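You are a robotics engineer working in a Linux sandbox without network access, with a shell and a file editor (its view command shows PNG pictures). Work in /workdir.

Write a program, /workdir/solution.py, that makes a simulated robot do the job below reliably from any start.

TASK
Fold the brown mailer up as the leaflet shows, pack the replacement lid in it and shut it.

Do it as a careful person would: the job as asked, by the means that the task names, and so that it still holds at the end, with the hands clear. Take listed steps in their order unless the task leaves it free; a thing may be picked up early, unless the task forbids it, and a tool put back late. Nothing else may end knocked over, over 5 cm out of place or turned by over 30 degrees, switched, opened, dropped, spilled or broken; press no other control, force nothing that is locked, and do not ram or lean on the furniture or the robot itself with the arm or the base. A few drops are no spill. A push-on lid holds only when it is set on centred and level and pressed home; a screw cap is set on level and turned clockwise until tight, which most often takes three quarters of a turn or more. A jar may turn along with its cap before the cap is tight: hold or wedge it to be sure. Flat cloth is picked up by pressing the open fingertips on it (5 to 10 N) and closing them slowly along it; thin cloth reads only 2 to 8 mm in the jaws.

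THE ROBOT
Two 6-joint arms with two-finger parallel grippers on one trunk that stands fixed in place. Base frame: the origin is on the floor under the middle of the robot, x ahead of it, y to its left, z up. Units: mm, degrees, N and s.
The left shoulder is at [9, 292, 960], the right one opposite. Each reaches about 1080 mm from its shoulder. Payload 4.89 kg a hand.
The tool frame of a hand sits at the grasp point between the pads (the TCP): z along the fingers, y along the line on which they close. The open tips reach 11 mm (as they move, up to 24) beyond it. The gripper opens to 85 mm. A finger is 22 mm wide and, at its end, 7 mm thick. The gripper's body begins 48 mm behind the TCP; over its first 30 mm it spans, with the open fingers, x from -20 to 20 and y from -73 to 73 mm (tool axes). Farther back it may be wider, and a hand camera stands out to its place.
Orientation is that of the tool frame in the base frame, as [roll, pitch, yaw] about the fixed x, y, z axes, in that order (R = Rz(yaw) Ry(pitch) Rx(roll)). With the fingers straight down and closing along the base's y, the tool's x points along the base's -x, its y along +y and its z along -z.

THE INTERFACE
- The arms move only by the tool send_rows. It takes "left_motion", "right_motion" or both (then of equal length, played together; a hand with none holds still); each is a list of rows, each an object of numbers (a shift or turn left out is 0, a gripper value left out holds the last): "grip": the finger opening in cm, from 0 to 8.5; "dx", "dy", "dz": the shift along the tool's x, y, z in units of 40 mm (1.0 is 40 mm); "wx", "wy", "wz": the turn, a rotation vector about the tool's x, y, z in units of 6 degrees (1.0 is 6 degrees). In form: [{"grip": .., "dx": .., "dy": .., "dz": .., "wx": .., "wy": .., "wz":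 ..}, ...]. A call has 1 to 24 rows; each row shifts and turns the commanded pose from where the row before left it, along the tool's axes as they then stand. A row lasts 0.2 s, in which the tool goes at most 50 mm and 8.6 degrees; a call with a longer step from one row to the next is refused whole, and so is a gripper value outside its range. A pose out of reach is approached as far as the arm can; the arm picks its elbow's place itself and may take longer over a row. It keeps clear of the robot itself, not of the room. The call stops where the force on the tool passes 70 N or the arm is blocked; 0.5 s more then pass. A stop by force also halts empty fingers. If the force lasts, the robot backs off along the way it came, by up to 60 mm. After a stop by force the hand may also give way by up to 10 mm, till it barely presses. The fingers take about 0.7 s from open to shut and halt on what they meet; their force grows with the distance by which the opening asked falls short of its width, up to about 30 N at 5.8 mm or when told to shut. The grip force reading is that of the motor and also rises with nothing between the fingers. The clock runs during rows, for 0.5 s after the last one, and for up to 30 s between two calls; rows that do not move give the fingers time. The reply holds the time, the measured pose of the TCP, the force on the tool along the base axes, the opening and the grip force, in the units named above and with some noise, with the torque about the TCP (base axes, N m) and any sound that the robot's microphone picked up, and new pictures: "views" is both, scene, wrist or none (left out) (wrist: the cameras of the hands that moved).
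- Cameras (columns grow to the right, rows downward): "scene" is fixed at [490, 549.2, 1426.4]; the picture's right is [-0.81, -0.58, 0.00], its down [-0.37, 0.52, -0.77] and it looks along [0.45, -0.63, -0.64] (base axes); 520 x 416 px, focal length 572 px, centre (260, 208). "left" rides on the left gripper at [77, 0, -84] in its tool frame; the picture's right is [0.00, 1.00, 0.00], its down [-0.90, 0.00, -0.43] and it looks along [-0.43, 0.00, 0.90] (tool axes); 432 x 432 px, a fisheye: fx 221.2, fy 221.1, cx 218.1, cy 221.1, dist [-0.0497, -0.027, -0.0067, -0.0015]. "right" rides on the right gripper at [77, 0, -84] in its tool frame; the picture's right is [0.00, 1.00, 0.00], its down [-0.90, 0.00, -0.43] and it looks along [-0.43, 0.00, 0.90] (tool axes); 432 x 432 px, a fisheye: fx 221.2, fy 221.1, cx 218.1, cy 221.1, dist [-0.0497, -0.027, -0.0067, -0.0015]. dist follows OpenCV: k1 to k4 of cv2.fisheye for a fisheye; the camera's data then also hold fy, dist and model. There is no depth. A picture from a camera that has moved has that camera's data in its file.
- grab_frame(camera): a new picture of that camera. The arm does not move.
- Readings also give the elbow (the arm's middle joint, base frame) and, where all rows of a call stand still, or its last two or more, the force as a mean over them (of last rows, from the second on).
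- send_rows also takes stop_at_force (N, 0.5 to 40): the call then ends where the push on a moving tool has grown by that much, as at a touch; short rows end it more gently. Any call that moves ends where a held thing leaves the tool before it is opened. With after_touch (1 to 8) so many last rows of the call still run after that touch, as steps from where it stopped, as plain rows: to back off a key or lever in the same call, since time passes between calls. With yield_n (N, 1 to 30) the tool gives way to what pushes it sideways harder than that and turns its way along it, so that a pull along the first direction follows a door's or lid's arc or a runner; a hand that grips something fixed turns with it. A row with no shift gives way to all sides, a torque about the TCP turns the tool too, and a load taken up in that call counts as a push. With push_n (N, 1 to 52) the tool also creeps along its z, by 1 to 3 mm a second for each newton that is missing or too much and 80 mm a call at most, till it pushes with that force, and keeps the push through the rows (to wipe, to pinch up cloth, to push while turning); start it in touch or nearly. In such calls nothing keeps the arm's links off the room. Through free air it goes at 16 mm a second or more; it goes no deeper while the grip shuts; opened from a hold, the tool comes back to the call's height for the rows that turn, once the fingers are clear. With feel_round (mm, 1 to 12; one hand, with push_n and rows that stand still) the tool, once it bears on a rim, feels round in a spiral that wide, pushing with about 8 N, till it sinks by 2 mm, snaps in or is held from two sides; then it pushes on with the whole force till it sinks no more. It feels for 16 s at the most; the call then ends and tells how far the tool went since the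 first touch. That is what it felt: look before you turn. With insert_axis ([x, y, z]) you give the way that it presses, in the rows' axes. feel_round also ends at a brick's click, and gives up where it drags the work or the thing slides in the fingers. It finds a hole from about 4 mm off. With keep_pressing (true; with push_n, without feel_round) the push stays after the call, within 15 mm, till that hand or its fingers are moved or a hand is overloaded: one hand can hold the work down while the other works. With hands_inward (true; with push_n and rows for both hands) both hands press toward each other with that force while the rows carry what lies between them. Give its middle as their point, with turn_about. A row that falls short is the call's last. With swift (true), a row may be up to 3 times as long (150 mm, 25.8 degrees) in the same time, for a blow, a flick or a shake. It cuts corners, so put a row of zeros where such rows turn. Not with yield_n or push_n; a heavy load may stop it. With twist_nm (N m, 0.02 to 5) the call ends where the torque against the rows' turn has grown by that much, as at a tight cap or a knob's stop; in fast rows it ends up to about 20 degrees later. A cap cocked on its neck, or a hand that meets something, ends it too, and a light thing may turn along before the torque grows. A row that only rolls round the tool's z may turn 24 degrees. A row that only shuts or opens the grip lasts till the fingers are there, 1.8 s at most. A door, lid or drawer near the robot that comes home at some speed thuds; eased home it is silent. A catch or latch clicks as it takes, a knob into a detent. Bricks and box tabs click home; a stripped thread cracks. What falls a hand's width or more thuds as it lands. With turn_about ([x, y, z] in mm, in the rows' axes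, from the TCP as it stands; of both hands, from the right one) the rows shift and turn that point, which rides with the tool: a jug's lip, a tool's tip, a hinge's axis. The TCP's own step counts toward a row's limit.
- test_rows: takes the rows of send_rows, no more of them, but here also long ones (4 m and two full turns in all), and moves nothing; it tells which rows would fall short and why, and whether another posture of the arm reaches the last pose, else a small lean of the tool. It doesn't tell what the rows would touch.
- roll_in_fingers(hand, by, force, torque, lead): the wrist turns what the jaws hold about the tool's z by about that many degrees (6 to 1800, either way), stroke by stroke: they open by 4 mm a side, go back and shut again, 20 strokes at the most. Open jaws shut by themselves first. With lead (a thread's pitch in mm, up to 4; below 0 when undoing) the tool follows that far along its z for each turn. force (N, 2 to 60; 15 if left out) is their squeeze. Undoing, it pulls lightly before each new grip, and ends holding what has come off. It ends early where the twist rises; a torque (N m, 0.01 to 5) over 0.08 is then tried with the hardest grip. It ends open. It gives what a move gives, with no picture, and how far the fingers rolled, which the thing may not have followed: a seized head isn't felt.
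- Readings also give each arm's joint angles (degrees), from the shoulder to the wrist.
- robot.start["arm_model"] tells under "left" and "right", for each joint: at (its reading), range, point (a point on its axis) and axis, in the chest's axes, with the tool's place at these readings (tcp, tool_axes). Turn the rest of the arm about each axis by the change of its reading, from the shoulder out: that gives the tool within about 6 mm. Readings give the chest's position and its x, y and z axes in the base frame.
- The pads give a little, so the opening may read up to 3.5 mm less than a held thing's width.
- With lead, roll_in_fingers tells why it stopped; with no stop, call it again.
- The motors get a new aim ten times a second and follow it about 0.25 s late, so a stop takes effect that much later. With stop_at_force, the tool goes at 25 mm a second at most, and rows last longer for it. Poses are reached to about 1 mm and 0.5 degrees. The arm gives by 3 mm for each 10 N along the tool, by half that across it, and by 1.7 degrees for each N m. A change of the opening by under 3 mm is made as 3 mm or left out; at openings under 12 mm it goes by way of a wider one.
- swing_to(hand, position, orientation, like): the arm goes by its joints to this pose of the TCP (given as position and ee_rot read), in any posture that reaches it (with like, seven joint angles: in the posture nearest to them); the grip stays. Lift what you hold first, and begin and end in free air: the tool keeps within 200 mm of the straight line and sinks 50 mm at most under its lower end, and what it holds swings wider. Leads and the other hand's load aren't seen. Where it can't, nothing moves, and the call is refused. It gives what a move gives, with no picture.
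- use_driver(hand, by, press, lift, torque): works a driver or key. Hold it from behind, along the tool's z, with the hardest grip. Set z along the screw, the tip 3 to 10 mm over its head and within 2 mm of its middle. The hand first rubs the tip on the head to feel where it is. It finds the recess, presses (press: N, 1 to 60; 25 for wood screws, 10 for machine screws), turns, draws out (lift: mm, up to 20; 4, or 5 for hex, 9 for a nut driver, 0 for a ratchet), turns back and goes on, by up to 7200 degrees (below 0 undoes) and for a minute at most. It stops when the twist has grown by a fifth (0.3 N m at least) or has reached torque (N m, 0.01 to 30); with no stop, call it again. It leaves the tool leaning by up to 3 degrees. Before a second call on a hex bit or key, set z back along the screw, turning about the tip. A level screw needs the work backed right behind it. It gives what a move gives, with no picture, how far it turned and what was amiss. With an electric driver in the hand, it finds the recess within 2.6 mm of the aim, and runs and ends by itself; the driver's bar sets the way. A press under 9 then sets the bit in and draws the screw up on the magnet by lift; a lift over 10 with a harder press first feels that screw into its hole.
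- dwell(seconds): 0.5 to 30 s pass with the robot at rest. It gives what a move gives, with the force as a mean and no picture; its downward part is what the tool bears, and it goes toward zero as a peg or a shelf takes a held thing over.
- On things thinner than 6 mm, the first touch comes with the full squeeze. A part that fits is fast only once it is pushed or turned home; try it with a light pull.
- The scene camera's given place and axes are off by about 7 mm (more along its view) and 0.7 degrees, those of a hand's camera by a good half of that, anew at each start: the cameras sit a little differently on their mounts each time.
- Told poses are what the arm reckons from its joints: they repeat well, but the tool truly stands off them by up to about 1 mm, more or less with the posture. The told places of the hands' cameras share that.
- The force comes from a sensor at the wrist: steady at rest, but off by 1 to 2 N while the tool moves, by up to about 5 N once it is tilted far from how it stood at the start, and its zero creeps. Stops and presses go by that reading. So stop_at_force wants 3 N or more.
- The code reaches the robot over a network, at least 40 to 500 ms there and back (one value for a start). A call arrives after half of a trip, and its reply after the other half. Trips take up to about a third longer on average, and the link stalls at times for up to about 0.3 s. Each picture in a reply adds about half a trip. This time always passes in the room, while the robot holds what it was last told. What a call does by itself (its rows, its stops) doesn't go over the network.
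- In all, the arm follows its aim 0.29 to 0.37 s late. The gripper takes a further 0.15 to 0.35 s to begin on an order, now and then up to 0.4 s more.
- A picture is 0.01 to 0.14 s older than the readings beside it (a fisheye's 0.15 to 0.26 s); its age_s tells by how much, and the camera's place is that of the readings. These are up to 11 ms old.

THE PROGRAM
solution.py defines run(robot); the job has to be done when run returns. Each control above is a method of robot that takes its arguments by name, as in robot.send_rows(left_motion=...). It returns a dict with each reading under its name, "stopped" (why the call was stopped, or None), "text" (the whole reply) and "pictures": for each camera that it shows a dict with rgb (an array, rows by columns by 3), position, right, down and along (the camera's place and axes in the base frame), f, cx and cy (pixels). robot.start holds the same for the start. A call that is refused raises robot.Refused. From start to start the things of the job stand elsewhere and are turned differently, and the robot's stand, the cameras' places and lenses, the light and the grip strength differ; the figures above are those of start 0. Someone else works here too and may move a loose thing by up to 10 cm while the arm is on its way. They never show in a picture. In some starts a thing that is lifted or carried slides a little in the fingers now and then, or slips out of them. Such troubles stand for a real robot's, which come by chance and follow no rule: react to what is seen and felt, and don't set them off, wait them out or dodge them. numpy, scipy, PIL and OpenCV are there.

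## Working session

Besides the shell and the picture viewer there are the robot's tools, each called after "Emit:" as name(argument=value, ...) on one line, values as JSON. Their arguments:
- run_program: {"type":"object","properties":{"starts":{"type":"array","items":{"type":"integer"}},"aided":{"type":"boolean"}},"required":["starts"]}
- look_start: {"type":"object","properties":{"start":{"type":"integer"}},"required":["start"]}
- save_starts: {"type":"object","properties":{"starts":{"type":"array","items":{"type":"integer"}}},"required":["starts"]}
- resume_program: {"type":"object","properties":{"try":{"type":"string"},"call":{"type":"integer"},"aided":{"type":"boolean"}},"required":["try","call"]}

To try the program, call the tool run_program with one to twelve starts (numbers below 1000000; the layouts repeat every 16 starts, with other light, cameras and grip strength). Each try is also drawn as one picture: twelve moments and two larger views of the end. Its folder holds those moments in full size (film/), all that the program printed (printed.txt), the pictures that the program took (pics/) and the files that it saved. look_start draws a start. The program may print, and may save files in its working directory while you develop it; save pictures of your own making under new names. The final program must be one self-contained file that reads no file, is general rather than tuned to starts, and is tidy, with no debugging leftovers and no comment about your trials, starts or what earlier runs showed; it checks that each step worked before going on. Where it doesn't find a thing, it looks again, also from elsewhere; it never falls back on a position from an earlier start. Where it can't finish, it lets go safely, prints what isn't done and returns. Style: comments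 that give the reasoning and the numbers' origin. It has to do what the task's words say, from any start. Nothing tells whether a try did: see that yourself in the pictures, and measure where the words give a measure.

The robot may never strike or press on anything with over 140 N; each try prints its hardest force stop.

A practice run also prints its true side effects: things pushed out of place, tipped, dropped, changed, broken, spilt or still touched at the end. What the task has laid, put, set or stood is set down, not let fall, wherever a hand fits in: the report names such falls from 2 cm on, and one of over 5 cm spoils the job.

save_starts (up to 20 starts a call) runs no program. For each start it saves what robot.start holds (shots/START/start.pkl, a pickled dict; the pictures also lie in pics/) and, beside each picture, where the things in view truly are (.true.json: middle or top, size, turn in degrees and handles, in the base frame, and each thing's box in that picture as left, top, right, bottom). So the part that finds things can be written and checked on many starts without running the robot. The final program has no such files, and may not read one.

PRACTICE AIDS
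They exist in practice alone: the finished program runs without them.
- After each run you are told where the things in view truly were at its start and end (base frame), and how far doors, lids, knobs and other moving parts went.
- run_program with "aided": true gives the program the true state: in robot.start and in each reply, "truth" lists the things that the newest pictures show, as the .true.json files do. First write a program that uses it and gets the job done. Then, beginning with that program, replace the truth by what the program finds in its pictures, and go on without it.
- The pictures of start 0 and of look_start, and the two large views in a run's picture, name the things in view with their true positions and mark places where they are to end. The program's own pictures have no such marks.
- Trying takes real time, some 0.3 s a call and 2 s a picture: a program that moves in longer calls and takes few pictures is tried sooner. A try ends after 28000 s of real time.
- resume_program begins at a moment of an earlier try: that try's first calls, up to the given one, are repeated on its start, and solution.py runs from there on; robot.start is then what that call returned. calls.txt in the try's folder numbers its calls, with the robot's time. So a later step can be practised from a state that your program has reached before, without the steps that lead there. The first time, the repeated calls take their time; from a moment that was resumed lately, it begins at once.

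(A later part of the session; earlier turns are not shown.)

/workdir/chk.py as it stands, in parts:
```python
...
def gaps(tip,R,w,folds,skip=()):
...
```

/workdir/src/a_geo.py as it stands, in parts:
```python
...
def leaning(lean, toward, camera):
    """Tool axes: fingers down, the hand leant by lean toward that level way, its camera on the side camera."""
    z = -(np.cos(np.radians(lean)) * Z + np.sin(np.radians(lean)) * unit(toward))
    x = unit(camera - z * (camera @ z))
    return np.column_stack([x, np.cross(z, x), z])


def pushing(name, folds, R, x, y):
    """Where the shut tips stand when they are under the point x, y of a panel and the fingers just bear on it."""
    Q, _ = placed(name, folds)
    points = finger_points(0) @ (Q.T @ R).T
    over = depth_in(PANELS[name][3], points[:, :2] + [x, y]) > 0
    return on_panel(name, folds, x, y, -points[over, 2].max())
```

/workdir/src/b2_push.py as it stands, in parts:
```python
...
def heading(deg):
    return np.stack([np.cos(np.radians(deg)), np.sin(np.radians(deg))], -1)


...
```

```bash
cd /workdir && cat dev.py solution.py lastlog fake.py chk.py kin.py cam.py t1.py
```

```text
import sys,glob,pickle
sys.path.insert(0,'/workdir')
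for f in sorted(glob.glob('/workdir/src/*.py')): exec(compile(open(f).read(),f,'exec'))
np.set_printoptions(precision=1, suppress=True, linewidth=200)
def log(*a):
    with open('log.txt','a') as f: print(*a,file=f)
NAMES={'front wall':'front','back wall':'back','lid':'lid','tuck flap':'flap'}
for w,s in (('left',-1),('right',1)):
    for a,b in (('front ear','front ear'),('back ear','back ear'),('lid wing','wing'),('outer wall','outer'),('wall top','top'),('inner wall','inner')): NAMES[w+' '+a]=(b,s)
def short(k): return k if isinstance(k,str) else 'LxR'[k[1]+1]+''.join(w[0] for w in k[0].split())
def truth_of(rep):
    tr=rep.get('truth') or []
    if isinstance(tr,dict): tr=tr.get('things',[])
    return {t['name'].replace('brown mailer ',''):t for t in tr}
def true_frame(T,ang):
    A=[];Bp=[]
    for n,k in NAMES.items():
        if n not in T: continue
        par=PANELS[k][0]; ok=True; q=par
        while q!='base':
            ok&=q in ang; q=PANELS[q][0]
        if not ok or (not isinstance(k,str) and k[0] in('front ear','back ear','wing')): continue
        A.append(on_panel(par,ang,*PANELS[k][1])[:2]); Bp.append(T[n]['pivot'][:2])
    m=T.get('brown mailer')
    if m is None and len(A)<2: return None
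    y0=0
    if m: A.append([0,0]); Bp.append(m['centre'][:2]); y0=m['yaw']
    A=np.array(A);Bp=np.array(Bp,float)
    def res(v):
        r=(A@turn(Z,v[2])[:2,:2].T+v[:2]-Bp).ravel()
        return np.append(r,wrap(v[2]-y0) if m else 0)
    return Frame(*least_squares(res,[*Bp.mean(0),y0]).x)
class Dev(Job):
    quiet=()
    brief=('push from',)
    def __init__(s,robot):
        s.T={}; s.ang={}; s.n=0
        super().__init__(robot); s.note(robot.start); s.n=0
    def note(s,rep):
        s.n+=1
        T=truth_of(rep)
        if T: s.T.update(T); s.fresh=T; s.ang.update({NAMES[n]:t['now'] for n,t in T.items() if n in NAMES})
        if rep.get('stopped') and 'changed by as much' not in rep['stopped']: log('   STOP',rep['stopped'][:120])
        for l in rep.get('text','').split('\n'):
            if any(w in l.lower() for w in ('sound','click','thud','short','heard')): log('   TEXT',l[:160])
        return super().note(rep)
    def truth(s,cams=('scene','left','right')):
        T={}
        for c in cams:
            rep=s.note(s.robot.grab_frame(camera=c)); T.update(truth_of(rep))
        return T,{NAMES[n]:t['now'] for n,t in T.items() if n in NAMES}
    def mark(s,what):
        if any(q in what for q in s.quiet): return
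        if any(q in what for q in s.brief): return log('#%d'%s.n,what)
        T,ang=s.truth(); f=true_frame(T,ang)
        off='' if f is None else '%s %.1f'%(s.box.into(f.origin)[:2],wrap(f.yaw-s.box.yaw))
        tl=T.get('brown mailer',{}).get('tilt',0)
        log('#%d %s: off %s%s |'%(s.n,what,off,' tilt %d z%s'%(tl,[T[k]['pivot'][2] for k in('front wall','back wall','left outer wall','right outer wall') if k in T]) if tl else ''),' '.join('%s=%.0f'%(short(k),v) for k,v in sorted(ang.items(),key=lambda kv:short(kv[0])) if abs(v)>1.5),'|',
            ' '.join('%s F%s w%.1f'%(h.name[0],np.round(h.force).astype(int),h.read('gripper_width')) for h in s.hands.values()))
    def true_box(s):
        T,ang=s.truth(); s.box=true_frame(T,ang); s.folds=ang; return s.box
    def find_flat_blank(s,h): s.true_box()
    def find_box(s,*a): s.true_box()
    def find_item(s,h):
        s.truth(); t=s.T['replacement lid']; s.item=Frame(*t['centre'][:2],t['yaw']); s.item=s.item.moved(-7*ITEMSIGN)
    def setup(s):
        s.true_box(); s.bench=stand(s.box.origin)
        if 'replacement lid' in s.T: s.find_item(0)
ITEMSIGN=-1
def stand(c):
    if c[1]>300 or c[0]+c[1]<0: 
        o=vec(790,90,0)+340*unit([-1,1,0])+(35+5)*unit([1,1,0]); return Frame(o[0],o[1],-45)
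    return Frame(590+35,250,-90)
import sys,time
sys.path.insert(0,'/workdir')
from dev import *
def run(robot):
    j=Dev(robot); j.setup(); j.hands[-1].opening=0
    try:
        j.raise_back(); j.true_box(); j.raise_front(); j.true_box(); j.mark('walls')
        j.fold_ears(1); j.fold_ears(-1); j.true_box(); j.mark('ears'); j.square_walls(); j.true_box(); j.mark('square')
        j.raise_side(-1); j.raise_side(1); j.mark('outer'); j.true_box()
        j.roll_side(1,False)
    except Trouble as e: log('TROUBLE',e); j.mark('trouble')
#!/bin/bash
d=$(ls -d /workdir/runs/*/ | tail -1); echo $d; cat $d/log.txt | cut -c1-${1:-200}
# kinematic dry run: reports the worst margins between marks
from chk import *
import pickle
class Fake:
    def __init__(s,k):
        s.start=pickle.load(open('shots/%d/start.pkl'%k,'rb')); s.job=None; s.M={}; s.k=0
        s.P={h:[np.array(s.start[h+'_position'],float),Rotation.from_euler('xyz',s.start[h+'_ee_rot'],degrees=True).as_matrix(),85.] for h in('left','right')}
        s.q7={}
    def reply(s,stopped=None):
        r={'stopped':stopped,'text':''}
        for h,(p,R,w) in s.P.items():
            r[h+'_position']=p.copy(); r[h+'_ee_rot']=Rotation.from_matrix(R).as_euler('xyz',degrees=True); r[h+'_gripper_width']=max(w,3); r[h+'_ft_force']=[0,0,0]
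        return r
    def dwell(s,seconds): return s.reply()
    def note(s,k,v,h):
        j=s.job; p,R,w=s.P[h]
        if v<s.M.get(k,(1e9,))[0]: s.M[k]=(v,np.round(j.box.into(p+R[:,2]*tip_length(w))).astype(int))
    def check(s,h):
        j=s.job; p,R,w=s.P[h]; A=kin.ik(h,p,R); o='left' if h=='right' else 'right'; n=h[0]+':'
        if A is None or 'caps' not in A: return s.note(n+'reach',-99 if A is None else 816-A['L'],h)
        s.note(n+'far',816-A['L']+15,h); s.note(n+'near',A['L']-118,h); s.note(n+'q7',175-abs(A['q7'])+15,h)
        if j.bench.yaw>-60: s.note(n+'wall',wallB(A),h)
        for a,b,r,nm in A['caps']:
            if nm not in('fing','link','cam'):
                for q in(a,b,(a+b)/2):
                    q=j.bench.into(q); s.note(n+'table',np.hypot(max(0,-35-q[1]),q[2])-r,h)
        B=kin.ik(o,*s.P[o][:2])
        if B and 'caps' in B: c=armclear(A,B); s.note(n+'arms %s.%s'%c[1:],c[0],h)
        tip=j.box.into(p+R[:,2]*tip_length(w)); Rb=j.box.axes.T@R
        po,Ro,wo=s.P[o]
        if np.linalg.norm(po-p)<300:
            s.note(n+'hands',cKDTree(allpts(po+Ro[:,2]*tip_length(wo),Ro,round(wo))).query(allpts(p+R[:,2]*tip_length(w),R,round(w))[::3],distance_upper_bound=100)[0].min(),h)
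        if tip[2]<260 and s.panels:
            for g,part,nm in gaps(tip,Rb,round(w),j.folds)[:6]:
                s.note(n+part+'-'+nm,g*3,h)
    panels=True
    def send_rows(s,left_motion=None,right_motion=None,**o):
        for h,rows in(('left',left_motion),('right',right_motion)):
            if not rows: continue
            if 'stop_at_force' in o: rows=rows[:max(1,len(rows)//2)]
            for i,r in enumerate(rows):
                p,R,w=s.P[h]; d=np.array([r.get(k,0) for k in('dx','dy','dz')])*40
                s.P[h]=[p+R@d,R@Rotation.from_rotvec(np.radians([6*r.get(k,0) for k in('wx','wy','wz')])).as_matrix(),r.get('grip',w/10)*10]
                if np.linalg.norm(d)>12 or i%3==0 or i==len(rows)-1: s.check(h)
        return s.reply('touch' if 'stop_at_force' in o else None)
class Dry(Job):
    limit=25
    def __init__(s,st,folds={}):
        r=Fake(0 if st=='A' else 3); super().__init__(r); r.job=s; s.box=s.bench=STANDS[st]; s.folds=dict(folds); s.st=st
        r.panels=False; s.rest(1); s.rest(-1); r.M={}; r.panels=True
    def mark(s,what):
        M=s.robot.M; s.robot.M={}
        print(s.st,what,'::',' '.join('%s=%.0f%s'%(k,v/(3 if '-' in k else 1),str(p).replace('  ',' ')) for k,(v,p) in sorted(M.items(),key=lambda kv:kv[1][0])[:7] if v<s.limit))
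    def find_box(s,*a): pass
    def find_item(s,*a): pass
# offline checks: reach, arm-arm, gripper vs panels
import kin
from dev import *
STANDS={'A':Frame(625,250,-90),'B':stand((600,500))}
def boxpts(x0,x1,y0,y1,b0,b1,st=4):
    g=np.array(np.meshgrid(steps(x0,x1,st),steps(y0,y1,st),steps(b0,b1,st))).reshape(3,-1).T
    m=(g[:,0]==x0)|(g[:,0]==x1)|(g[:,1]==y0)|(g[:,1]==y1)|(g[:,2]==b0)|(g[:,2]==b1)
    return g[m]*[1,1,-1]
def cloud(w):
    """gripper surface points in tool axes from the tips; dict part->points"""
    t=tip_length(w); out={}
    f=[]
    for b in np.arange(0,39,1.5):
        th=np.interp(b,[0,5,8,38],[6.5,7,13,13])
        for sy in(-1,1):
            for x in np.linspace(-11,11,9):
                for y in np.linspace(0,th,5): f.append([x,sy*(w/2+y),-b])
    out['fing']=np.array(f); f=[]
    for b in np.arange(39,t+100,3):
        hw=np.interp(b,[38,48,t+68,t+80,t+100],[w/2+13,w/2+30,65+w/10,65,43])
        for sy in(-1,1):
            for x in np.linspace(-19.5,19.5,7)*min(1,.6+(b-39)/30):
                for y in np.linspace(w/2 if b<t+52 else 0,hw,9): f.append([x,sy*y,-b])
    out['link']=np.array(f)
    a=np.radians(np.arange(0,360,10)); out['body']=np.array([[40*np.cos(q),42*np.sin(q),-b] for q in a for b in np.arange(t+80,t+200,6)])
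    out['box']=boxpts(-58,-30,-17,17,t+85,t+130,6); out['cam']=boxpts(40,100,-15,15,t+80,t+115,6)
    return out
def gaps(tip,R,w,folds,skip=()):
    res=[]
    for part,P in cloud(w).items():
        W=tip+P@R.T
        for n,p in PANELS.items():
            if n in skip: continue
            Q,t=placed(n,folds); L=(W-t)@Q
            d=depth_in(p[3],L[:,:2]); dz=np.abs(L[:,2]-1.5)-1.5
            g=np.where((d>0)&(dz<0),-np.minimum(d,3),np.hypot(np.maximum(-d,0),np.maximum(dz,0))).min()
            res.append((g,part,short(n)))
    return sorted(res)
def arm(st,s,tip,R,w=0,box=None):
    b=STANDS[st] if box is None else STANDS[st].moved(*box); Rw=b.axes@R
    return kin.ik('left' if s<0 else 'right',b.out(tip)-Rw[:,2]*tip_length(w),Rw)
def wallB(A):
    return min(min((a-vec(790,90,0))@unit([-1,1,0]),(b-vec(790,90,0))@unit([-1,1,0]))+60-r for a,b,r,n in A['caps'])
def show(tag,s,tip,R,w=0,folds=None,other=None,skip=(),box=None):
    o='%-14s %s '%(tag,np.round(tip).astype(int))
    for st in 'AB':
        A=arm(st,s,tip,R,w,box)
        if A is None or 'caps' not in A: o+='| %s FAR %s '%(st,A and round(A['L'])); continue
        o+='| %s%s L%d q7 %d low %d'%(st,'' if A['ok'] else '!',A['L'],A['q7'],kin.low(A)[0])
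        if st=='B' and s>0: o+=' wall %d'%wallB(A)
        if other is not None:
            Bq=arm(st,-s,*other,box=box)
            if Bq and 'caps' in Bq: c=kin.clear(A,Bq); o+=' cl %d %s/%s'%c
        o+=' '
    if folds is not None: o+='| '+' '.join('%s-%s %.0f'%(p,n,g) for g,p,n in gaps(tip,R,w,folds,skip)[:3])
    print(o)
def az(a,s=1): return vec(s*np.cos(np.radians(a)),np.sin(np.radians(a)),0)
from scipy.spatial import cKDTree
import functools
cloud=functools.lru_cache(None)(cloud)
def allpts(tip,R,w): return tip+np.vstack(list(cloud(w).values()))[::2]@R.T
def armclear(A,B):
    hand=('link','fing','cam','w3')
    return min((kin.segd(a,b,c,d)-r-q,n,m) for a,b,r,n in A['caps'] for c,d,q,m in B['caps'] if not(n in hand[:3] and m in hand) and not (m in hand[:3] and n in hand))
def score(s,tip,R,w,folds,other,skip=(),tree=None,stands='AB',box=None):
    """dict of margins (mm-like)"""
    m={}
    for st in stands:
        A=arm(st,s,tip,R,w,box)
        if A is None or 'caps' not in A: return {'reach'+st:-99}
        m['far'+st]=(810-A['L'])/2; m['near'+st]=(A['L']-150)/2; m['q7'+st]=(165-abs(A['q7'])); m['low'+st]=kin.low(A)[0]
        if st=='B': m['wall']=wallB(A)/2
        if other is not None:
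            Bq=arm(st,-s,*other,box=box); c=armclear(A,Bq); m['arms%s %s/%s'%(st,c[1],c[2])]=c[0]/2
    if other is not None:
        tree=tree or cKDTree(allpts(*other)); m['hands']=tree.query(allpts(tip,R,w),distance_upper_bound=120)[0].min()/2
    if folds is not None:
        for g,p,n in gaps(tip,R,w,folds):
            if n in skip and p=='fing': continue
            m[p+'-'+n]=g*1.5; break
    return m
def worst(m,n=3): return ' '.join('%s=%.0f'%(k,v) for k,v in sorted(m.items(),key=lambda kv:kv[1])[:n])
import numpy as np
from devlib import *
SG={'left':1,'right':-1}
def ik(h,p,R):
    """points of the arm for the start branch; returns dict or None"""
    s=SG[h]; B=np.array([60,420*s,960.]); z=R[:,2]; W=p-242*z
    d=W-B; r=np.hypot(d[0],d[1])
    if r<140: return None
    az=np.arctan2(d[1],d[0])+s*np.arcsin(134/r)
    f=np.array([np.cos(az),np.sin(az),0]); lat=np.array([-f[1],f[0],0]); inb=-s*lat
    a5=np.cross(z,lat); n=np.linalg.norm(a5)
    if n<0.2: return None
    a5/=n            # wrist-2 axis, pointing from wrist 1 to wrist 2
    W2=W-100*a5; W1=W2-127*inb
    q=W1-B; x=q@f; y=q[2]; L=np.hypot(x,y)
    if L>816.5 or L<40: return dict(ok=False,L=L)
    flex=np.arccos(np.clip((L*L-425**2-392.2**2)/(2*425*392.2),-1,1))
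    el=np.arctan2(y,x)+np.arctan2(392.2*np.sin(flex),425+392.2*np.cos(flex))
    E=B+425*(np.cos(el)*f+np.array([0,0,np.sin(el)]))
    q2=90-np.degrees(el); q7=np.degrees(np.arctan2(R[:,1]@a5,-(R[:,0]@a5)))*-s
    caps=[(B+138*inb,E+138*inb,58,'upper'),(E+150*inb,E-40*inb,58,'elbow'),(E+7*inb,W1,45,'fore'),(W1-20*inb,W2,45,'w1'),(W2-20*a5,W,45,'w2'),(W-20*z,p-100*z,42,'w3'),
      (p-68*z+45*R[:,1],p-68*z-45*R[:,1],25,'link'),(p-60*z,p+10*z,15,'fing'),(p-97*z,p-97*z+80*R[:,0],22,'cam')]
    return dict(ok=np.degrees(flex)<=164 and -95<=q2<=112,L=L,flex=np.degrees(flex),q1=-s*np.degrees(az),q2=q2,q7=q7,caps=caps,E=E+138*inb,W=W,W1=W1)
def segd(a,b,c,d):
    t=np.linspace(0,1,13)[:,None]; P=a+(b-a)*t; u=d-c
    k=np.clip((P-c)@u/(u@u),0,1)[:,None]
    return np.linalg.norm(P-c-k*u,axis=1).min()
def clear(A,B):
    return min((segd(a,b,c,d)-r-q,n,m) for a,b,r,n in A['caps'] for c,d,q,m in B['caps'])
def low(A): return min((min(a[2],b[2])-r-740,n) for a,b,r,n in A['caps'] if n not in('fing',))
if __name__=='__main__':
    import pickle
    for k in (0,3,5):
        s=pickle.load(open('shots/%d/start.pkl'%k,'rb'))
        for h in SG:
            a=ik(h,np.array(s[h+'_position']),rpy(s[h+'_ee_rot']))
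            print(h,s[h+'_joint angles'],s[h+'_elbow'],'|',np.array([a['q1'],a['q2'],a['flex'],a['q7']]),a['E'])
import numpy as np, cv2
def project(pic, P):
    P=np.asarray(P,float)
    d=P-np.asarray(pic['position'],float)
    x=d@np.asarray(pic['right'],float); y=d@np.asarray(pic['down'],float); z=d@np.asarray(pic['along'],float)
    if pic.get('model')=='fisheye':
        r=np.hypot(x,y); th=np.arctan2(r,z); k=pic['dist']; t2=th*th
        td=th*(1+t2*(k[0]+t2*(k[1]+t2*(k[2]+t2*k[3]))))
        s=td/np.maximum(r,1e-9)
        u=pic['cx']+pic['f']*x*s; v=pic['cy']+pic['fy']*y*s
        bad=th>1.35
    else:
        u=pic['cx']+pic['f']*x/z; v=pic['cy']+pic['f']*y/z; bad=z<=0
    u=np.where(bad,-1e4,u); v=np.where(bad,-1e4,v)
    return np.stack([u,v],-1)
def warp(pic,P):
    uv=project(pic,P).astype(np.float32)
    return cv2.remap(pic['rgb'],uv[...,0]-0.5,uv[...,1]-0.5,cv2.INTER_LINEAR)
from fake import *
import fake
for st in 'BA':
    j=Dry(st,{'front':88,'back':88,'lid':-10,'flap':3}); j.limit=22
    og=fake.gaps; fake.gaps=lambda *a: [g for g in og(*a) if not g[2].endswith('e') or g[1]!='fing'and g[2][1:]!='fe' and g[2][1:]!='be']
    j.fold_ears(1); j.mark('end'); j.fold_ears(-1); j.mark('end')
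    j.folds.update({('outer',1):50,('outer',-1):50}); j.folds.update({(n,s):90 for n in('front ear','back ear') for s in(1,-1)}); fake.gaps=og
    j.square_walls(); j.mark('end')
```

```bash
cd /workdir && cat src/b2_push.py; ls runs; ls runs/029_start3 runs/029_start3/film | head -60; ./lastlog 260
```

```text
# ---------------------------------------------------------------- sliding the flat blank

def depth_in_blank(xy):
    return np.max([depth_in(panel[3], xy) for panel in PANELS.values()], 0)


def outline_points(step):
    """Points about step apart on the flat blank's outer edge, and the outward normals there."""
    points, normals = [], []
    for panel in PANELS.values():
        corners = np.array(panel[3], float)
        for a, b in zip(corners, np.roll(corners, -1, 0)):
            n = max(1, round(np.linalg.norm(b - a) / step))
            out = unit((b - a)[::-1] * [1, -1])
            out *= np.sign(out @ (a - corners.mean(0)))
            for p in a + np.outer((np.arange(n) + 0.5) / n, b - a):
                if depth_in_blank(p + 5 * out) < -1:
                    points.append(p)
                    normals.append(out)
    return np.array(points), np.array(normals)


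RIM = outline_points(25)[0]
SHEET = np.mgrid[-219:220:6, -117:280:6].reshape(2, -1).T.astype(float)
SHEET = SHEET[depth_in_blank(SHEET) > -1]
MIDDLE = SHEET.mean(0)  # centre of weight, and so of the table's friction
SPREAD = np.linalg.norm(SHEET - MIDDLE, axis=1).mean()  # friction's mean lever about that centre

# Places on straight edges where a fingertip has room: x, y and the heading of the inward normal (right half).
_EDGES = [(0, FLAP_END, 270), (38, FLAP_END, 270), (108, 208.9, 251), (131.6, 182, 180), (143, 82, 180),
          (190, 52.1, 268), (214.7, 0, 180), (190, -52.1, 92), (143, -82, 180), (72, -114.8, 90), (30, -114.8, 90)]
EDGES = _EDGES + [(-x, y, 180 - a) for x, y, a in _EDGES[1:]]


def heading(deg):
    return np.stack([np.cos(np.radians(deg)), np.sin(np.radians(deg))], -1)


def carried(pose, xy):
    """Points xy of a body at the level pose (x, y, yaw); both broadcast."""
    c, s = np.moveaxis(heading(pose[..., 2]), -1, 0)
    return np.stack([pose[..., 0] + c * xy[..., 0] - s * xy[..., 1], pose[..., 1] + s * xy[..., 0] + c * xy[..., 1]], -1)


def chained(pose, step):
    return np.concatenate([carried(pose, step), (pose[..., 2] + step[..., 2])[..., None]], -1)


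def slide(edge, skew, length):
    """The blank's step when a fingertip that sticks to an edge pushes it that far, skew degrees off the normal.

    Sliding friction lets a body shift along the force and spin by the torque over SPREAD squared.
    """
    lever, force = vec(*edge[:2]) - MIDDLE, heading(edge[2] + skew)
    spin = (lever[0] * force[1] - lever[1] * force[0]) / SPREAD ** 2 + 1e-9
    angle = spin * length / np.linalg.norm(force + spin * vec(-lever[1], lever[0]))
    pivot = MIDDLE + vec(-force[1], force[0]) / spin
    return np.append(pivot - carried(vec(0, 0, np.degrees(angle)), pivot), np.degrees(angle))


# Skews stay well inside the 20 degrees at which a fingertip slips on card.
PUSHES = [(e, k, n) for e in EDGES for k in (-11, 0, 11) for n in (2, 4, 6, 9, 13, 18, 25, 35, 50, 70, 95, 125, 160)]
PUSH_STEPS = np.array([[slide(e, k, n * part) for part in (0.5, 1)] for e, k, n in PUSHES])
PUSH_POINTS = np.array([e[:2] for e, _, _ in PUSHES], float)


def off_goal(pose):
    """Distance from the working place; along the table's edge it matters least."""
    return np.sqrt((pose[..., 0] / 5) ** 2 + pose[..., 1] ** 2 + (2.7 * pose[..., 2]) ** 2)


def gap_to_blank(pose, point):
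    """Distance from a point to the flat blank at each pose."""
    back = np.concatenate([np.zeros_like(pose[..., :2]), -pose[..., 2:]], -1)
    local = carried(back, point - pose[..., :2])
    return np.linalg.norm(local[..., None, :] - RIM, axis=-1).min(-1)


def plan_push(pose, allowed):
    """The first of the up to three pushes that end nearest to the pose (0, 0, 0); allowed(pose) masks PUSHES."""
    best, beam = (np.inf, None), [(pose, None, 0.0)]
    for _ in range(3):
        found = []
        for start, first, spent in beam:
            ends = chained(start, PUSH_STEPS[:, 1])
            # A push is worth about 2 mm, and a tenth of its way goes wrong.
            cost = spent + 2 + 0.02 * np.array([n for _, _, n in PUSHES])
            total = np.where(allowed(start), off_goal(ends) + cost, np.inf)
            for edge in np.split(np.arange(len(PUSHES)), len(EDGES)):
                for i in edge[np.argsort(total[edge])[:3]]:
                    if np.isfinite(total[i]):
                        found.append((total[i], ends[i], i if first is None else first, cost[i]))
        found.sort(key=lambda f: f[0])
        if found and found[0][0] < best[0]:
            best = (found[0][0], found[0][2])
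        beam = [f[1:] for f in found[:60]]
    return best[1]
002_start2
003_start2
004_start2
005_start2
006_start11
007_start11
008_start11
009_start0
010_start11
011_start11
012_start11
013_start11
014_start11
015_start2
016_start3
017_start8
018_start8
019_start8
020_start4
021_start3
022_start3
023_start3
024_start3
025_start3
026_start3
027_start3
028_start3
029_start3
runs/029_start3:
calls.txt
film
film.png
log.txt
pics
printed.txt
solution.py

runs/029_start3/film:
00_120s.png
01_152s.png
02_206s.png
03_253s.png
04_343s.png
05_430s.png
06_530s.png
07_599s.png
08_640s.png
09_673s.png
10_683s.png
11_708s.png
/workdir/runs/029_start3/
#24 edge: off [ 0.1 -1.1] 0.0 |  | l F[1 9 1] w31.6 r F[ 0  0 33] w0.0
#29 flap lifted: off [ 0.2 -3.2] 0.2 | flap=48 | l F[-1  9  5] w32.0 r F[ 1 -6 33] w0.0
#48 edge 2: off [ 0.2 -3.2] 0.2 | flap=25 | l F[2 4 1] w56.8 r F[ 0 -4 32] w0.0
#53 flap up: off [ 0.3 -3.2] 0.2 | flap=59 | l F[-1  5  2] w57.2 r F[ 1 -5 32] w0.0
#57 flap gripped: off [ 0.3 -3.2] 0.2 | flap=80 | l F[-1 -4  5] w3.6 r F[ 1 -4 32] w0.0
#69 chain -0.8 168.9: off [-0.  -2.8] 0.2 | back=114 flap=-23 lid=7 | l F[4 0 3] w2.9 r F[ 0 -4 32] w0.0
#75 chain free: off [ 0.1 -3.1] 0.2 | back=62 flap=5 | l F[0 0 0] w40.0 r F[ 0 -4 33] w0.0
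#86 back held [-19.6  13.4  19.9] [-20.   16.7  22.6]: off [ 0.2 -3. ] 0.3 | Lbe=-63 Rbe=-63 back=156 flap=3 lid=-29 | l F[ 0  3 18] w0.0 r F[ 0 -3 32] w0.0
#90 back done: off [ 0.1 -3.1] 0.3 | Lbe=-34 Rbe=-34 back=92 flap=3 lid=-13 | l F[0 1 1] w0.0 r F[ 0 -4 33] w0.0
#120 front held [ 40.8 -14.8  23.7] [ 40.  -18.4  25.9]: off [-0.4  1.4] 0.7 | Lbe=-34 Lfe=-70 Rbe=-34 Rfe=-70 back=90 front=158 lid=-13 | l F[ 3  3 31] w0.0 r F[ 2 -8 10] w0.0
#124 front done: off [-0.4  1.5] 0.7 | Lbe=-34 Lfe=-39 Rbe=-34 Rfe=-39 back=90 flap=3 front=94 lid=-13 | l F[ 1  1 32] w0.0 r F[ 2 -2 -1] w0.0
#136 walls: off [0. 0.] 0.0 | Lbe=-34 Lfe=-39 Rfe=-39 back=90 flap=3 front=94 lid=-13 | l F[0 0 0] w0.0 r F[0 0 0] w0.0
#154 ('front ear', 1) held: off [-0.2  1.1] 0.8 | Lbe=-34 Lfe=-39 Rbe=-34 Rfe=147 back=90 front=84 | l F[1 0 1] w0.0 r F[ 1  0 32] w0.0
#158 front ear done: off [-0.2  1.1] 0.8 | Lbe=-34 Lfe=-39 Rbe=-34 Rfe=87 back=90 front=83 | l F[0 0 1] w0.0 r F[ 1  0 31] w0.0
#168 ('back ear', 1) held: off [-2.4  9.3] 7.5 | Lbe=-34 Lfe=-39 Rbe=131 Rfe=87 Rw=3 back=88 front=83 lid=-14 | l F[ 1 -1  1] w0.0 r F[-4  0 31] w0.0
#172 back ear done: off [-2.1  9. ] 7.3 | Lbe=-34 Lfe=-39 Rbe=77 Rfe=70 Rw=3 back=84 front=82 lid=-14 | l F[0 0 0] w0.0 r F[-4  0 31] w0.0
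#200 ('front ear', -1) held: off [ 2.8 16.1] 2.4 | Lbe=-34 Lfe=152 Rbe=77 Rfe=70 Rw=3 back=84 flap=3 front=79 lid=-14 | l F[-1  1  0] w0.0 r F[ 5  5 32] w0.0
#204 front ear done: off [ 2.8 16. ] 2.4 | Lbe=-34 Lfe=91 Rbe=77 Rfe=70 Rw=3 back=84 front=78 lid=-14 | l F[0 1 0] w0.0 r F[ 5  5 33] w0.0
#213 ('back ear', -1) held: off [ 3.2 16.6] 1.0 | Lbe=134 Lfe=91 Rbe=77 Rfe=70 Rw=3 back=87 front=78 lid=-14 | l F[-1  1 -2] w0.0 r F[ 6  2 33] w0.0
#217 back ear done: off [ 3.3 16.5] 1.1 | Lbe=79 Lfe=91 Rbe=77 Rfe=70 Rw=3 back=85 front=78 lid=-14 | l F[-1  1  0] w0.0 r F[ 5  3 32] w0.0
#235 ears: off [0. 0.] 0.0 | Lbe=79 Lfe=91 Rfe=70 Rw=3 back=85 flap=3 front=78 lid=-14 | l F[0 0 0] w0.0 r F[0 0 0] w0.0
#258 squared: off [-0.2 -2.6] -0.6 tilt 4 z[740.0, 748.0, 744.0, 745.0] | Lbe=79 Lfe=91 Rbe=77 Rfe=70 Rw=3 back=92 flap=3 front=92 lid=-10 | l F[0 2 2] w0.0 r F[ 1 -3  0] w0.0
#281 square: off [0. 0.] 0.0 | Lbe=79 Lfe=91 Rfe=70 Rw=3 back=92 flap=3 front=92 lid=-10 | l F[0 0 0] w0.0 r F[0 0 0] w0.0
#299 ('outer', -1) held: off [-0.  -0.1] -0.2 | Lbe=90 Lfe=91 Lo=90 Rbe=77 Rfe=70 Rw=3 back=84 flap=3 front=92 lid=-10 | l F[-2 -1 -3] w0.0 r F[ 0  0 31] w0.0
#303 outer done: off [ 0.1 -0.2] -0.1 | Lbe=82 Lfe=91 Lo=50 Rbe=77 Rfe=70 Rw=3 back=84 front=92 lid=-10 | l F[ 0  0 -2] w0.0 r F[ 0  1 31] w0.0
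#332 ('outer', 1) held: off [ 0.5 -0.4] -0.0 | Lbe=79 Lfe=91 Lo=50 Rbe=90 Rfe=90 Ro=90 Rw=3 back=81 flap=3 front=81 lid=-11 | l F[-3  3 31] w0.0 r F[ 4 -4 -2] w0.0
#336 outer done: off [ 0.4 -0.4] 0.0 | Lbe=79 Lfe=91 Lo=50 Rbe=80 Rfe=87 Ro=50 Rw=3 back=81 front=81 lid=-11 | l F[-3  3 31] w0.0 r F[ 1 -1 -1] w0.0
#350 outer: off [ 0.4 -0.5] -0.0 | Lbe=79 Lfe=91 Lo=50 Rfe=87 Rw=3 back=81 flap=3 front=81 lid=-11 | l F[0 0 0] w0.0 r F[0 0 0] w0.0
#369 chain upright: off [-0.8 -1.5] 1.6 | Lbe=79 Lfe=87 Lo=49 Rbe=89 Rfe=89 Ri=3 Ro=87 Rt=4 Rw=3 back=80 front=87 lid=-11 | l F[ 1 -1  1] w46.0 r F[ 2  2 31] w0.0
#373 inner level: off [-0.8 -1.4] 1.9 | Lbe=79 Lfe=86 Lo=49 Rbe=90 Rfe=90 Ri=26 Ro=90 Rt=60 Rw=3 back=81 front=87 lid=-11 | l F[ 0 -1  4] w46.8 r F[ 1  1 31] w0.0
#377 inner down: off [-0.8 -1.4] 2.1 | Lbe=80 Lfe=86 Lo=47 Rbe=90 Rfe=90 Ri=60 Ro=90 Rt=70 Rw=3 back=82 front=87 lid=-11 | l F[-1  0  2] w46.4 r F[ 2  1 31] w0.0
#381 width 38: off [-0.8 -1.4] 2.1 | Lbe=80 Lfe=86 Lo=47 Rfe=89 Ri=69 Ro=87 Rt=72 Rw=3 back=83 front=87 lid=-11 | l F[-1  1  3] w38.0 r F[ 2  1 31] w0.0
#385 width 30: off [-0.9 -1.5] 2.0 | Lbe=80 Lfe=86 Lo=47 Rfe=89 Ri=80 Ro=88 Rt=72 Rw=3 back=83 front=87 lid=-11 | l F[-2  0  0] w30.4 r F[ 2  0 31] w0.0
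#389 width 24: off [-0.8 -1.4] 2.1 | Lbe=80 Lfe=86 Lo=47 Rfe=89 Ri=88 Ro=88 Rt=73 Rw=3 back=83 front=87 lid=-11 | l F[-2  0  0] w24.8 r F[ 2  0 31] w0.0
#393 width 18: off [-0.5 -1.6] 2.3 | Lbe=80 Lfe=86 Lo=47 Rfe=89 Ri=96 Ro=89 Rt=73 Rw=3 back=83 front=87 lid=-11 | l F[-2  0  0] w17.9 r F[ 2  0 31] w0.0
#397 width 12: off [-0.6 -1.5] 2.3 | Lbe=80 Lfe=85 Lo=47 Rbe=89 Rfe=90 Ri=105 Ro=90 Rt=70 Rw=3 back=83 front=87 lid=-11 | l F[-6 -2  3] w13.3 r F[ 2  0 31] w0.0
#401 pinched: off [-0.5 -1.6] 2.3 | Lbe=80 Lfe=85 Lo=47 Rbe=90 Rfe=90 Ri=110 Ro=90 Rt=70 Rw=3 back=83 front=87 lid=-11 | l F[-5 -2  2] w10.0 r F[ 2  0 31] w0.0
#406 let go: off [-0.4 -1.5] 2.3 | Lbe=80 Lfe=85 Lo=47 Rbe=81 Rfe=87 Ri=63 Ro=52 Rt=42 Rw=3 back=83 front=87 lid=-11 | l F[0 0 1] w30.4 r F[ 2  0 31] w0.0
```

View /workdir/runs/029_start3/film.png

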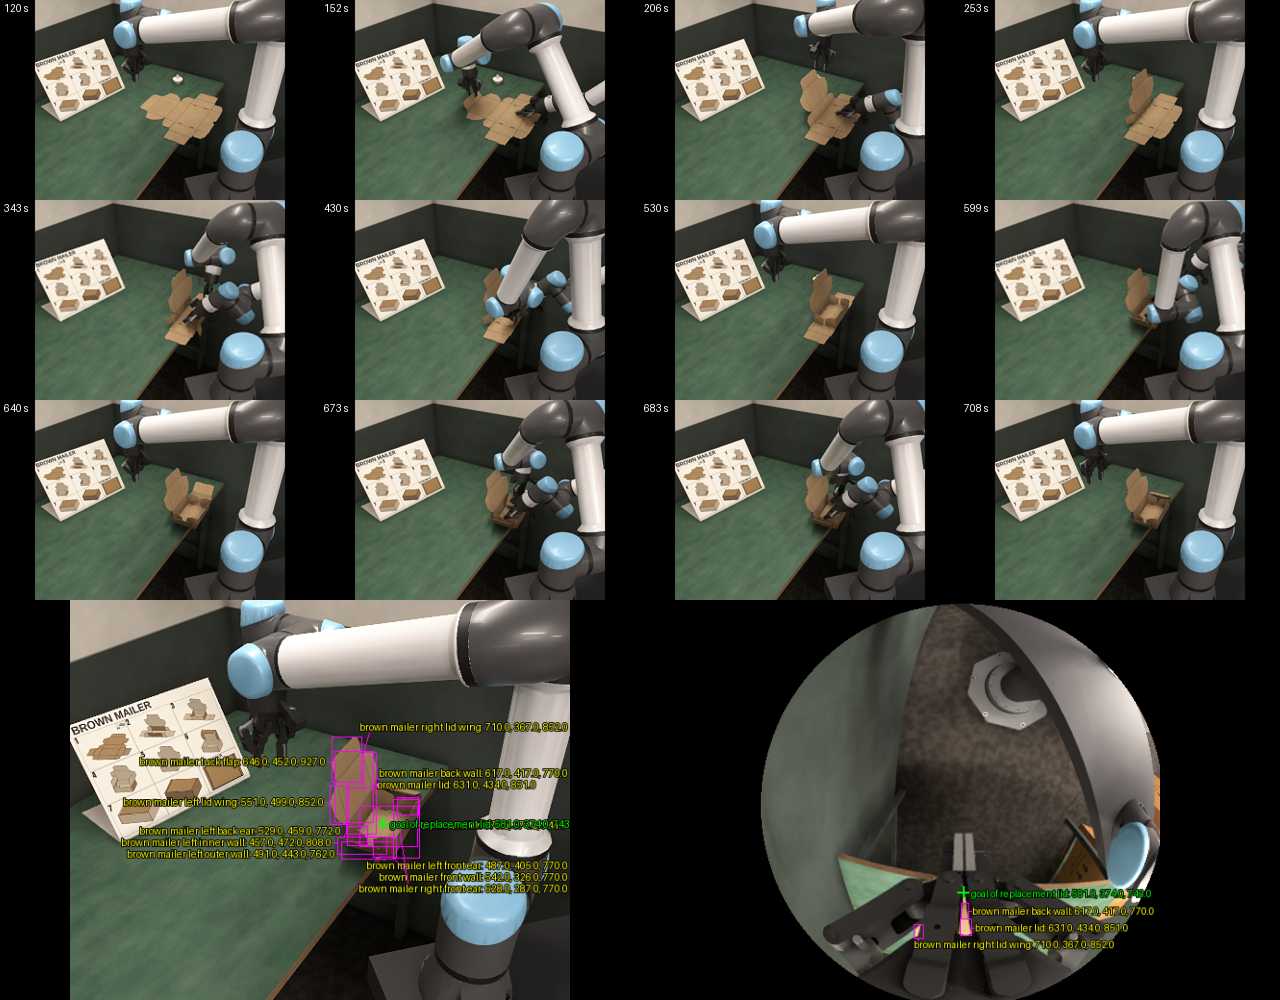

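View /workdir/start0/pics/000_scene.png

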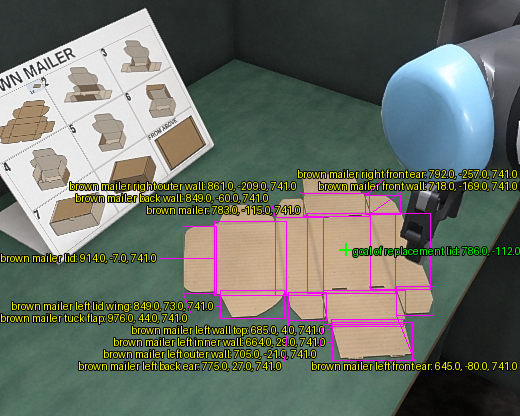

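```bash
cd /workdir && cat > t2.py <<'E'
from chk import *
folds={'front':88,'back':88,'lid':-10,'flap':3}
side=1
def axes(lean,toward,camera,side=1):
    mirror=vec(side,1,1)
    return leaning(lean, mirror * [*heading(toward), 0], mirror * [*heading(camera), 0])
for a in (-32,-10,10,30,50,70,90,120,150):
    res=[]
    for lean in (35,40,45,50):
      for az_ in (-35,-20,-5,10,25,40):
        for cam in (-70,-100,-125):
            R=axes(lean,az_,cam); f=dict(folds); f[('back ear',1)]=a
            tip=pushing(('back ear',1),f,R,127,78)
            g=[x for x in gaps(tip,R,0,f) if not(x[2]=='Rbe' and x[1]=='fing')][0]
            res.append((round(g[0]),lean,az_,cam,g[1],g[2]))
    res.sort(reverse=True); print(a,res[:7])
E
time python3 t2.py
```

```text
-32 [(15, 50, 40, -70, 'link', 'Rbe'), (15, 50, 40, -100, 'link', 'Rbe'), (15, 50, 40, -125, 'link', 'Rbe'), (15, 45, 40, -100, 'link', 'Rbe'), (15, 40, 40, -70, 'link', 'Rbe'), (15, 40, 40, -100, 'link', 'Rbe'), (14, 45, 40, -70, 'link', 'Rbe')]
-10 [(20, 50, 40, -100, 'link', 'Rbe'), (20, 50, 40, -125, 'link', 'Rbe'), (19, 45, 40, -100, 'link', 'Rbe'), (19, 40, 40, -100, 'link', 'Rbe'), (18, 50, 40, -70, 'link', 'Rw'), (17, 50, 25, -125, 'link', 'Rbe'), (17, 35, 40, -100, 'link', 'Rw')]
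10 [(16, 50, 10, -125, 'fing', 'Ro'), (15, 50, 40, -70, 'link', 'Rw'), (15, 50, 25, -70, 'fing', 'Ro'), (15, 50, 25, -125, 'fing', 'Ro'), (15, 50, 10, -100, 'fing', 'Ro'), (15, 45, 25, -125, 'fing', 'Ro'), (15, 40, 40, -125, 'fing', 'Ro')]
30 [(15, 50, -5, -100, 'fing', 'Ro'), (15, 45, -5, -100, 'link', 'Rw'), (15, 45, -20, -100, 'fing', 'Ro'), (14, 50, 10, -70, 'fing', 'Ro'), (14, 50, 10, -100, 'fing', 'Ro'), (14, 50, -20, -100, 'fing', 'Ro'), (14, 50, -20, -125, 'fing', 'Ro')]
50 [(16, 50, -35, -125, 'fing', 'Ro'), (16, 45, -35, -125, 'link', 'Rbe'), (16, 40, -20, -100, 'fing', 'Ro'), (16, 40, -35, -125, 'link', 'Rbe'), (15, 50, 10, -70, 'fing', 'Ro'), (15, 50, -5, -100, 'fing', 'Ro'), (15, 50, -20, -100, 'fing', 'Ro')]
70 [(17, 40, -35, -125, 'fing', 'Ro'), (17, 35, -35, -125, 'fing', 'Ro'), (16, 50, -5, -100, 'fing', 'Ro'), (16, 50, -35, -125, 'fing', 'Ro'), (16, 45, 10, -70, 'fing', 'Ro'), (16, 45, -5, -100, 'fing', 'Ro'), (16, 45, -20, -100, 'fing', 'Ro')]
90 [(18, 35, -35, -125, 'fing', 'Ro'), (17, 45, -35, -125, 'fing', 'Ro'), (17, 40, -5, -100, 'fing', 'Ro'), (17, 40, -35, -125, 'fing', 'Ro'), (17, 35, -5, -100, 'fing', 'Ro'), (17, 35, -20, -100, 'fing', 'Ro'), (16, 50, -5, -100, 'fing', 'Ro')]
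120 [(16, 50, -5, -100, 'fing', 'base'), (16, 45, -5, -100, 'fing', 'base'), (16, 45, -20, -100, 'fing', 'base'), (16, 40, -20, -100, 'fing', 'base'), (16, 40, -20, -125, 'fing', 'base'), (16, 35, -20, -125, 'fing', 'base'), (16, 35, -35, -100, 'fing', 'base')]
150 [(15, 50, -20, -100, 'fing', 'base'), (15, 40, -35, -100, 'fing', 'base'), (15, 35, -35, -100, 'fing', 'base'), (15, 35, -35, -125, 'fing', 'back'), (14, 50, -20, -125, 'fing', 'back'), (14, 45, -20, -125, 'link', 'Rw'), (14, 45, -35, -100, 'fing', 'base')]
real	0m10.884s
user	0m10.931s
sys	0m0.068s
```

```bash
cd /workdir && cat > t2.py <<'E'
from chk import *
folds={'front':88,'back':88,'lid':-10,'flap':3}
def axes(lean,toward,camera,side=1):
    mirror=vec(side,1,1)
    return leaning(lean, mirror * [*heading(toward), 0], mirror * [*heading(camera), 0])
for lid in (-10,0):
 folds['lid']=lid
 for lean in (40,45):
  for cam in (-100,-115):
   print('lid',lid,'lean',lean,'cam',cam)
   for az_ in (-35,-20,-5,10,25,40):
    o='  az %4d: '%az_
    for a in (-32,-10,10,30,50,70,90,120,150):
            R=axes(lean,az_,cam); f=dict(folds); f[('back ear',1)]=a
            tip=pushing(('back ear',1),f,R,127,78)
            g=[x for x in gaps(tip,R,0,f) if not(x[2]=='Rbe' and x[1]=='fing') and x[2] not in('Ro','base')][0]
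            o+='%3.0f %-9s'%(g[0],g[1][0]+'-'+g[2])
    print(o)
E
time python3 t2.py
```

```text
lid -10 lean 40 cam -100
  az  -35:  -3 b-Rw      -3 l-Rw       4 l-Rw      13 l-Rbe     17 l-Rbe     21 l-Rbe     24 l-Rbe     21 l-Rbe     16 f-back   
  az  -20:  -3 l-Rw      -3 l-Rw       6 l-Rw      10 l-Rw      19 l-Rw      23 l-Rbe     24 l-Rbe     20 l-Rbe      7 b-Rw     
  az   -5:   4 l-Rbe     -1 l-Rw       6 l-Rw       8 l-Rw       9 l-Rw      17 l-Rw      21 l-Rw      12 b-Rw      -3 b-Rw     
  az   10:   8 l-Rbe      3 l-Rw       4 l-Rw       4 l-Rw      -1 l-Rw       7 l-Rw      11 b-Rw       1 b-Rw      -3 b-Rw     
  az   25:  12 l-Rbe     13 l-Rw      -1 l-Rw      -2 l-Rw      -3 l-Rw      -3 l-Rw      -3 b-Rw      -3 b-Rw      -3 b-Rw     
  az   40:  15 l-Rbe     19 l-Rbe      6 l-Rw      -3 l-Rw      -3 l-Rw      -3 l-Rw      -3 b-Rw      -3 b-Rw      -3 b-Rw     
lid -10 lean 40 cam -115
  az  -35:  -3 b-Rw      -3 l-Rw       5 l-Rw      12 l-Rbe     17 l-Rbe     21 l-Rbe     24 l-Rbe     16 l-Rfe     15 f-back   
  az  -20:   0 l-Rbe     -3 l-Rw       7 l-Rw      12 l-Rw      15 l-Rw      21 l-Rw      24 l-Rw      20 l-Rbe     10 b-Rw     
  az   -5:   4 l-Rbe      5 l-Rw       5 l-Rw       9 l-Rw       8 l-Rw      10 l-Rw      15 l-Rw      14 l-Rw       4 b-Rw     
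  az   10:   8 l-Rbe     13 l-Rbe      2 l-Rw       4 l-Rw       1 l-Rw      -1 l-Rw      -3 l-Rw       1 l-Rw      -3 b-Rw     
  az   25:  12 l-Rbe     16 l-Rbe      9 l-Rw      -3 l-Rw      -3 l-Rw      -3 l-Rw      -3 l-Rw      -3 b-Rw      -3 l-Rw     
  az   40:   6 c-Rw      19 l-Rbe     15 l-Rw       2 l-Rw      -3 l-Rw      -3 b-Rw      -3 b-Rw      -3 b-Rw      -3 b-Rw     
lid -10 lean 45 cam -100
  az  -35:  -3 b-Rw      -3 l-Rw       8 l-Rbe     12 l-Rbe     17 l-Rbe     22 l-Rbe     25 l-Rbe     23 l-Rfe     15 f-back   
  az  -20:  -3 l-Rw       2 l-Rw      11 l-Rbe     15 l-Rbe     21 l-Rbe     24 l-Rbe     25 f-back    22 l-Rbe     11 b-Rw     
  az   -5:   4 l-Rbe      6 l-Rw      13 l-Rw      15 l-Rw      14 l-Rw      19 l-Rw      21 l-Rw      19 b-Rw       3 b-Rw     
  az   10:   8 l-Rbe      8 l-Rw      11 l-Rw      11 l-Rw       5 l-Rw       7 l-Rw      11 l-Rw       3 b-Rw       1 b-Rw     
  az   25:  12 l-Rbe     15 l-Rw       7 l-Rw       5 l-Rw      -0 l-Rw      -3 l-Rw      -3 l-Rw      -3 l-Rw      -3 b-Rw     
  az   40:  15 l-Rbe     19 l-Rbe     10 l-Rw      -3 l-Rw      -3 l-Rw      -3 l-Rw      -3 l-Rw      -3 b-Rw      -3 b-Rw     
lid -10 lean 45 cam -115
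  az  -35:  -3 b-Rw      -3 l-Rw       8 l-Rbe     12 l-Rbe     16 l-Rbe     22 l-Rbe     24 l-Rfe     14 l-Rfe     13 l-Rfe    
  az  -20:  -1 l-Rbe      0 l-Rw      11 l-Rbe     15 l-Rbe     20 f-Rt      24 l-Rbe     25 f-back    22 l-Rbe     15 f-back   
  az   -5:   3 l-Rbe      7 l-Rw      12 l-Rw      16 l-Rw      14 l-Rw      12 l-Rw      16 l-Rw      15 l-Rw       7 b-Rw     
  az   10:   7 l-Rbe     13 l-Rbe      9 l-Rw      11 l-Rw       7 l-Rw       1 l-Rw      -3 l-Rw       0 l-Rw      -3 l-Rw     
  az   25:  11 l-Rbe     16 l-Rbe     12 l-Rw       2 l-Rw      -2 l-Rw      -3 l-Rw      -3 l-Rw      -3 b-Rw      -3 b-Rw     
  az   40:  15 l-Rbe     19 l-Rbe     18 l-Rw       5 l-Rw      -3 l-Rw      -3 l-Rw      -3 b-Rw      -3 b-Rw      -3 b-Rw     
lid 0 lean 40 cam -100
  az  -35:  -3 b-Rw      -3 l-Rw       0 l-Rw       8 l-Rw      17 l-Rbe     21 l-Rbe     24 l-Rbe     21 l-Rbe     14 b-Rw     
  az  -20:   1 l-Rbe     -3 l-Rw       4 l-Rw       8 l-Rw      11 l-Rw      20 l-Rw      24 l-Rbe     15 b-Rw       1 b-Rw     
  az   -5:   4 l-Rbe      3 l-Rw       5 l-Rw       7 l-Rw       3 l-Rw      11 l-Rw      17 l-Rw       9 b-Rw      -3 b-Rw     
  az   10:   8 l-Rbe     12 l-Rw       4 l-Rw       4 l-Rw      -1 l-Rw      -3 l-Rw       0 l-Rw      -3 b-Rw      -3 b-Rw     
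  az   25:  12 l-Rbe     16 l-Rbe      6 l-Rw      -2 l-Rw      -3 l-Rw      -3 l-Rw      -3 b-Rw      -3 b-Rw      -3 b-Rw     
  az   40:  15 l-Rbe     19 l-Rbe     11 l-Rw      -1 l-Rw      -3 l-Rw      -3 l-Rw      -3 b-Rw      -3 b-Rw      -3 b-Rw     
lid 0 lean 40 cam -115
  az  -35:  -3 b-Rw      -3 l-Rw       1 l-Rw      10 l-Rw      15 l-Rw      21 l-Rbe     24 l-Rbe     16 l-Rfe     14 b-Rw     
  az  -20:   0 l-Rbe      5 l-Rw       4 l-Rw       9 l-Rw      10 l-Rw      14 l-Rw      21 l-Rw      19 l-Rw       6 b-Rw     
  az   -5:   4 l-Rbe     10 l-Rbe      3 l-Rw       7 l-Rw       5 l-Rw      -1 l-Rw       5 l-Rw       4 l-Rw      -3 b-Rw     
  az   10:   8 l-Rbe     13 l-Rbe      7 l-Rw       1 l-Rw      -1 l-Rw      -3 l-Rw      -3 l-Rw      -3 l-Rw      -3 b-Rw     
  az   25:  12 l-Rbe     16 l-Rbe     14 l-Rw       2 l-Rw      -3 l-Rw      -3 l-Rw      -3 l-Rw      -3 b-Rw      -3 b-Rw     
  az   40:  10 c-Rw      17 c-Rw      19 f-Rt       6 l-Rw      -3 l-Rw      -3 l-Rw      -3 b-Rw      -3 b-Rw      -3 b-Rw     
lid 0 lean 45 cam -100
  az  -35:  -3 b-Rw      -3 l-Rw       8 l-Rw      12 l-Rbe     17 l-Rbe     22 l-Rbe     25 l-Rbe     23 l-Rfe     15 f-back   
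  az  -20:  -1 l-Rbe      1 l-Rw      11 l-Rbe     15 l-Rbe     17 l-Rw      23 l-Rw      25 f-back    22 l-Rbe      6 b-Rw     
  az   -5:   4 l-Rbe      6 l-Rw      12 l-Rw      14 l-Rw      10 l-Rw      12 l-Rw      18 l-Rw      13 b-Rw       0 b-Rw     
  az   10:   8 l-Rbe     13 l-Rbe     11 l-Rw      11 l-Rw       5 l-Rw      -3 l-Rw      -3 l-Rw      -1 b-Rw      -3 b-Rw     
  az   25:  12 l-Rbe     16 l-Rbe     11 l-Rw       6 l-Rw      -1 l-Rw      -3 l-Rw      -3 l-Rw      -3 b-Rw      -3 b-Rw     
  az   40:  15 l-Rbe     19 l-Rbe     15 l-Rw       4 l-Rw      -3 l-Rw      -3 l-Rw      -3 b-Rw      -3 b-Rw      -3 b-Rw     
lid 0 lean 45 cam -115
  az  -35:  -3 b-Rw      -3 l-Rw       8 l-Rbe     12 l-Rbe     16 l-Rbe     22 l-Rbe     24 l-Rfe     14 l-Rfe     13 l-Rfe    
  az  -20:  -1 l-Rbe      5 l-Rw      11 l-Rw      15 l-Rbe     16 l-Rw      18 l-Rw      23 l-Rw      21 l-Rw      13 b-Rw     
  az   -5:   3 l-Rbe     10 l-Rbe     10 l-Rw      14 l-Rw      12 l-Rw       5 l-Rw       7 l-Rw       6 l-Rw      -3 l-Rw     
  az   10:   7 l-Rbe     13 l-Rbe     12 l-Rw       9 l-Rw       6 l-Rw      -3 l-Rw      -3 l-Rw      -3 l-Rw      -3 b-Rw     
  az   25:  11 l-Rbe     16 l-Rbe     18 l-Rw       6 l-Rw      -3 l-Rw      -3 l-Rw      -3 l-Rw      -3 b-Rw      -3 b-Rw     
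  az   40:  15 l-Rbe     19 l-Rbe     20 f-Rt       9 l-Rw      -2 l-Rw      -3 l-Rw      -3 l-Rw      -3 b-Rw      -3 b-Rw     
real	0m6.530s
user	0m6.704s
sys	0m0.028s
```

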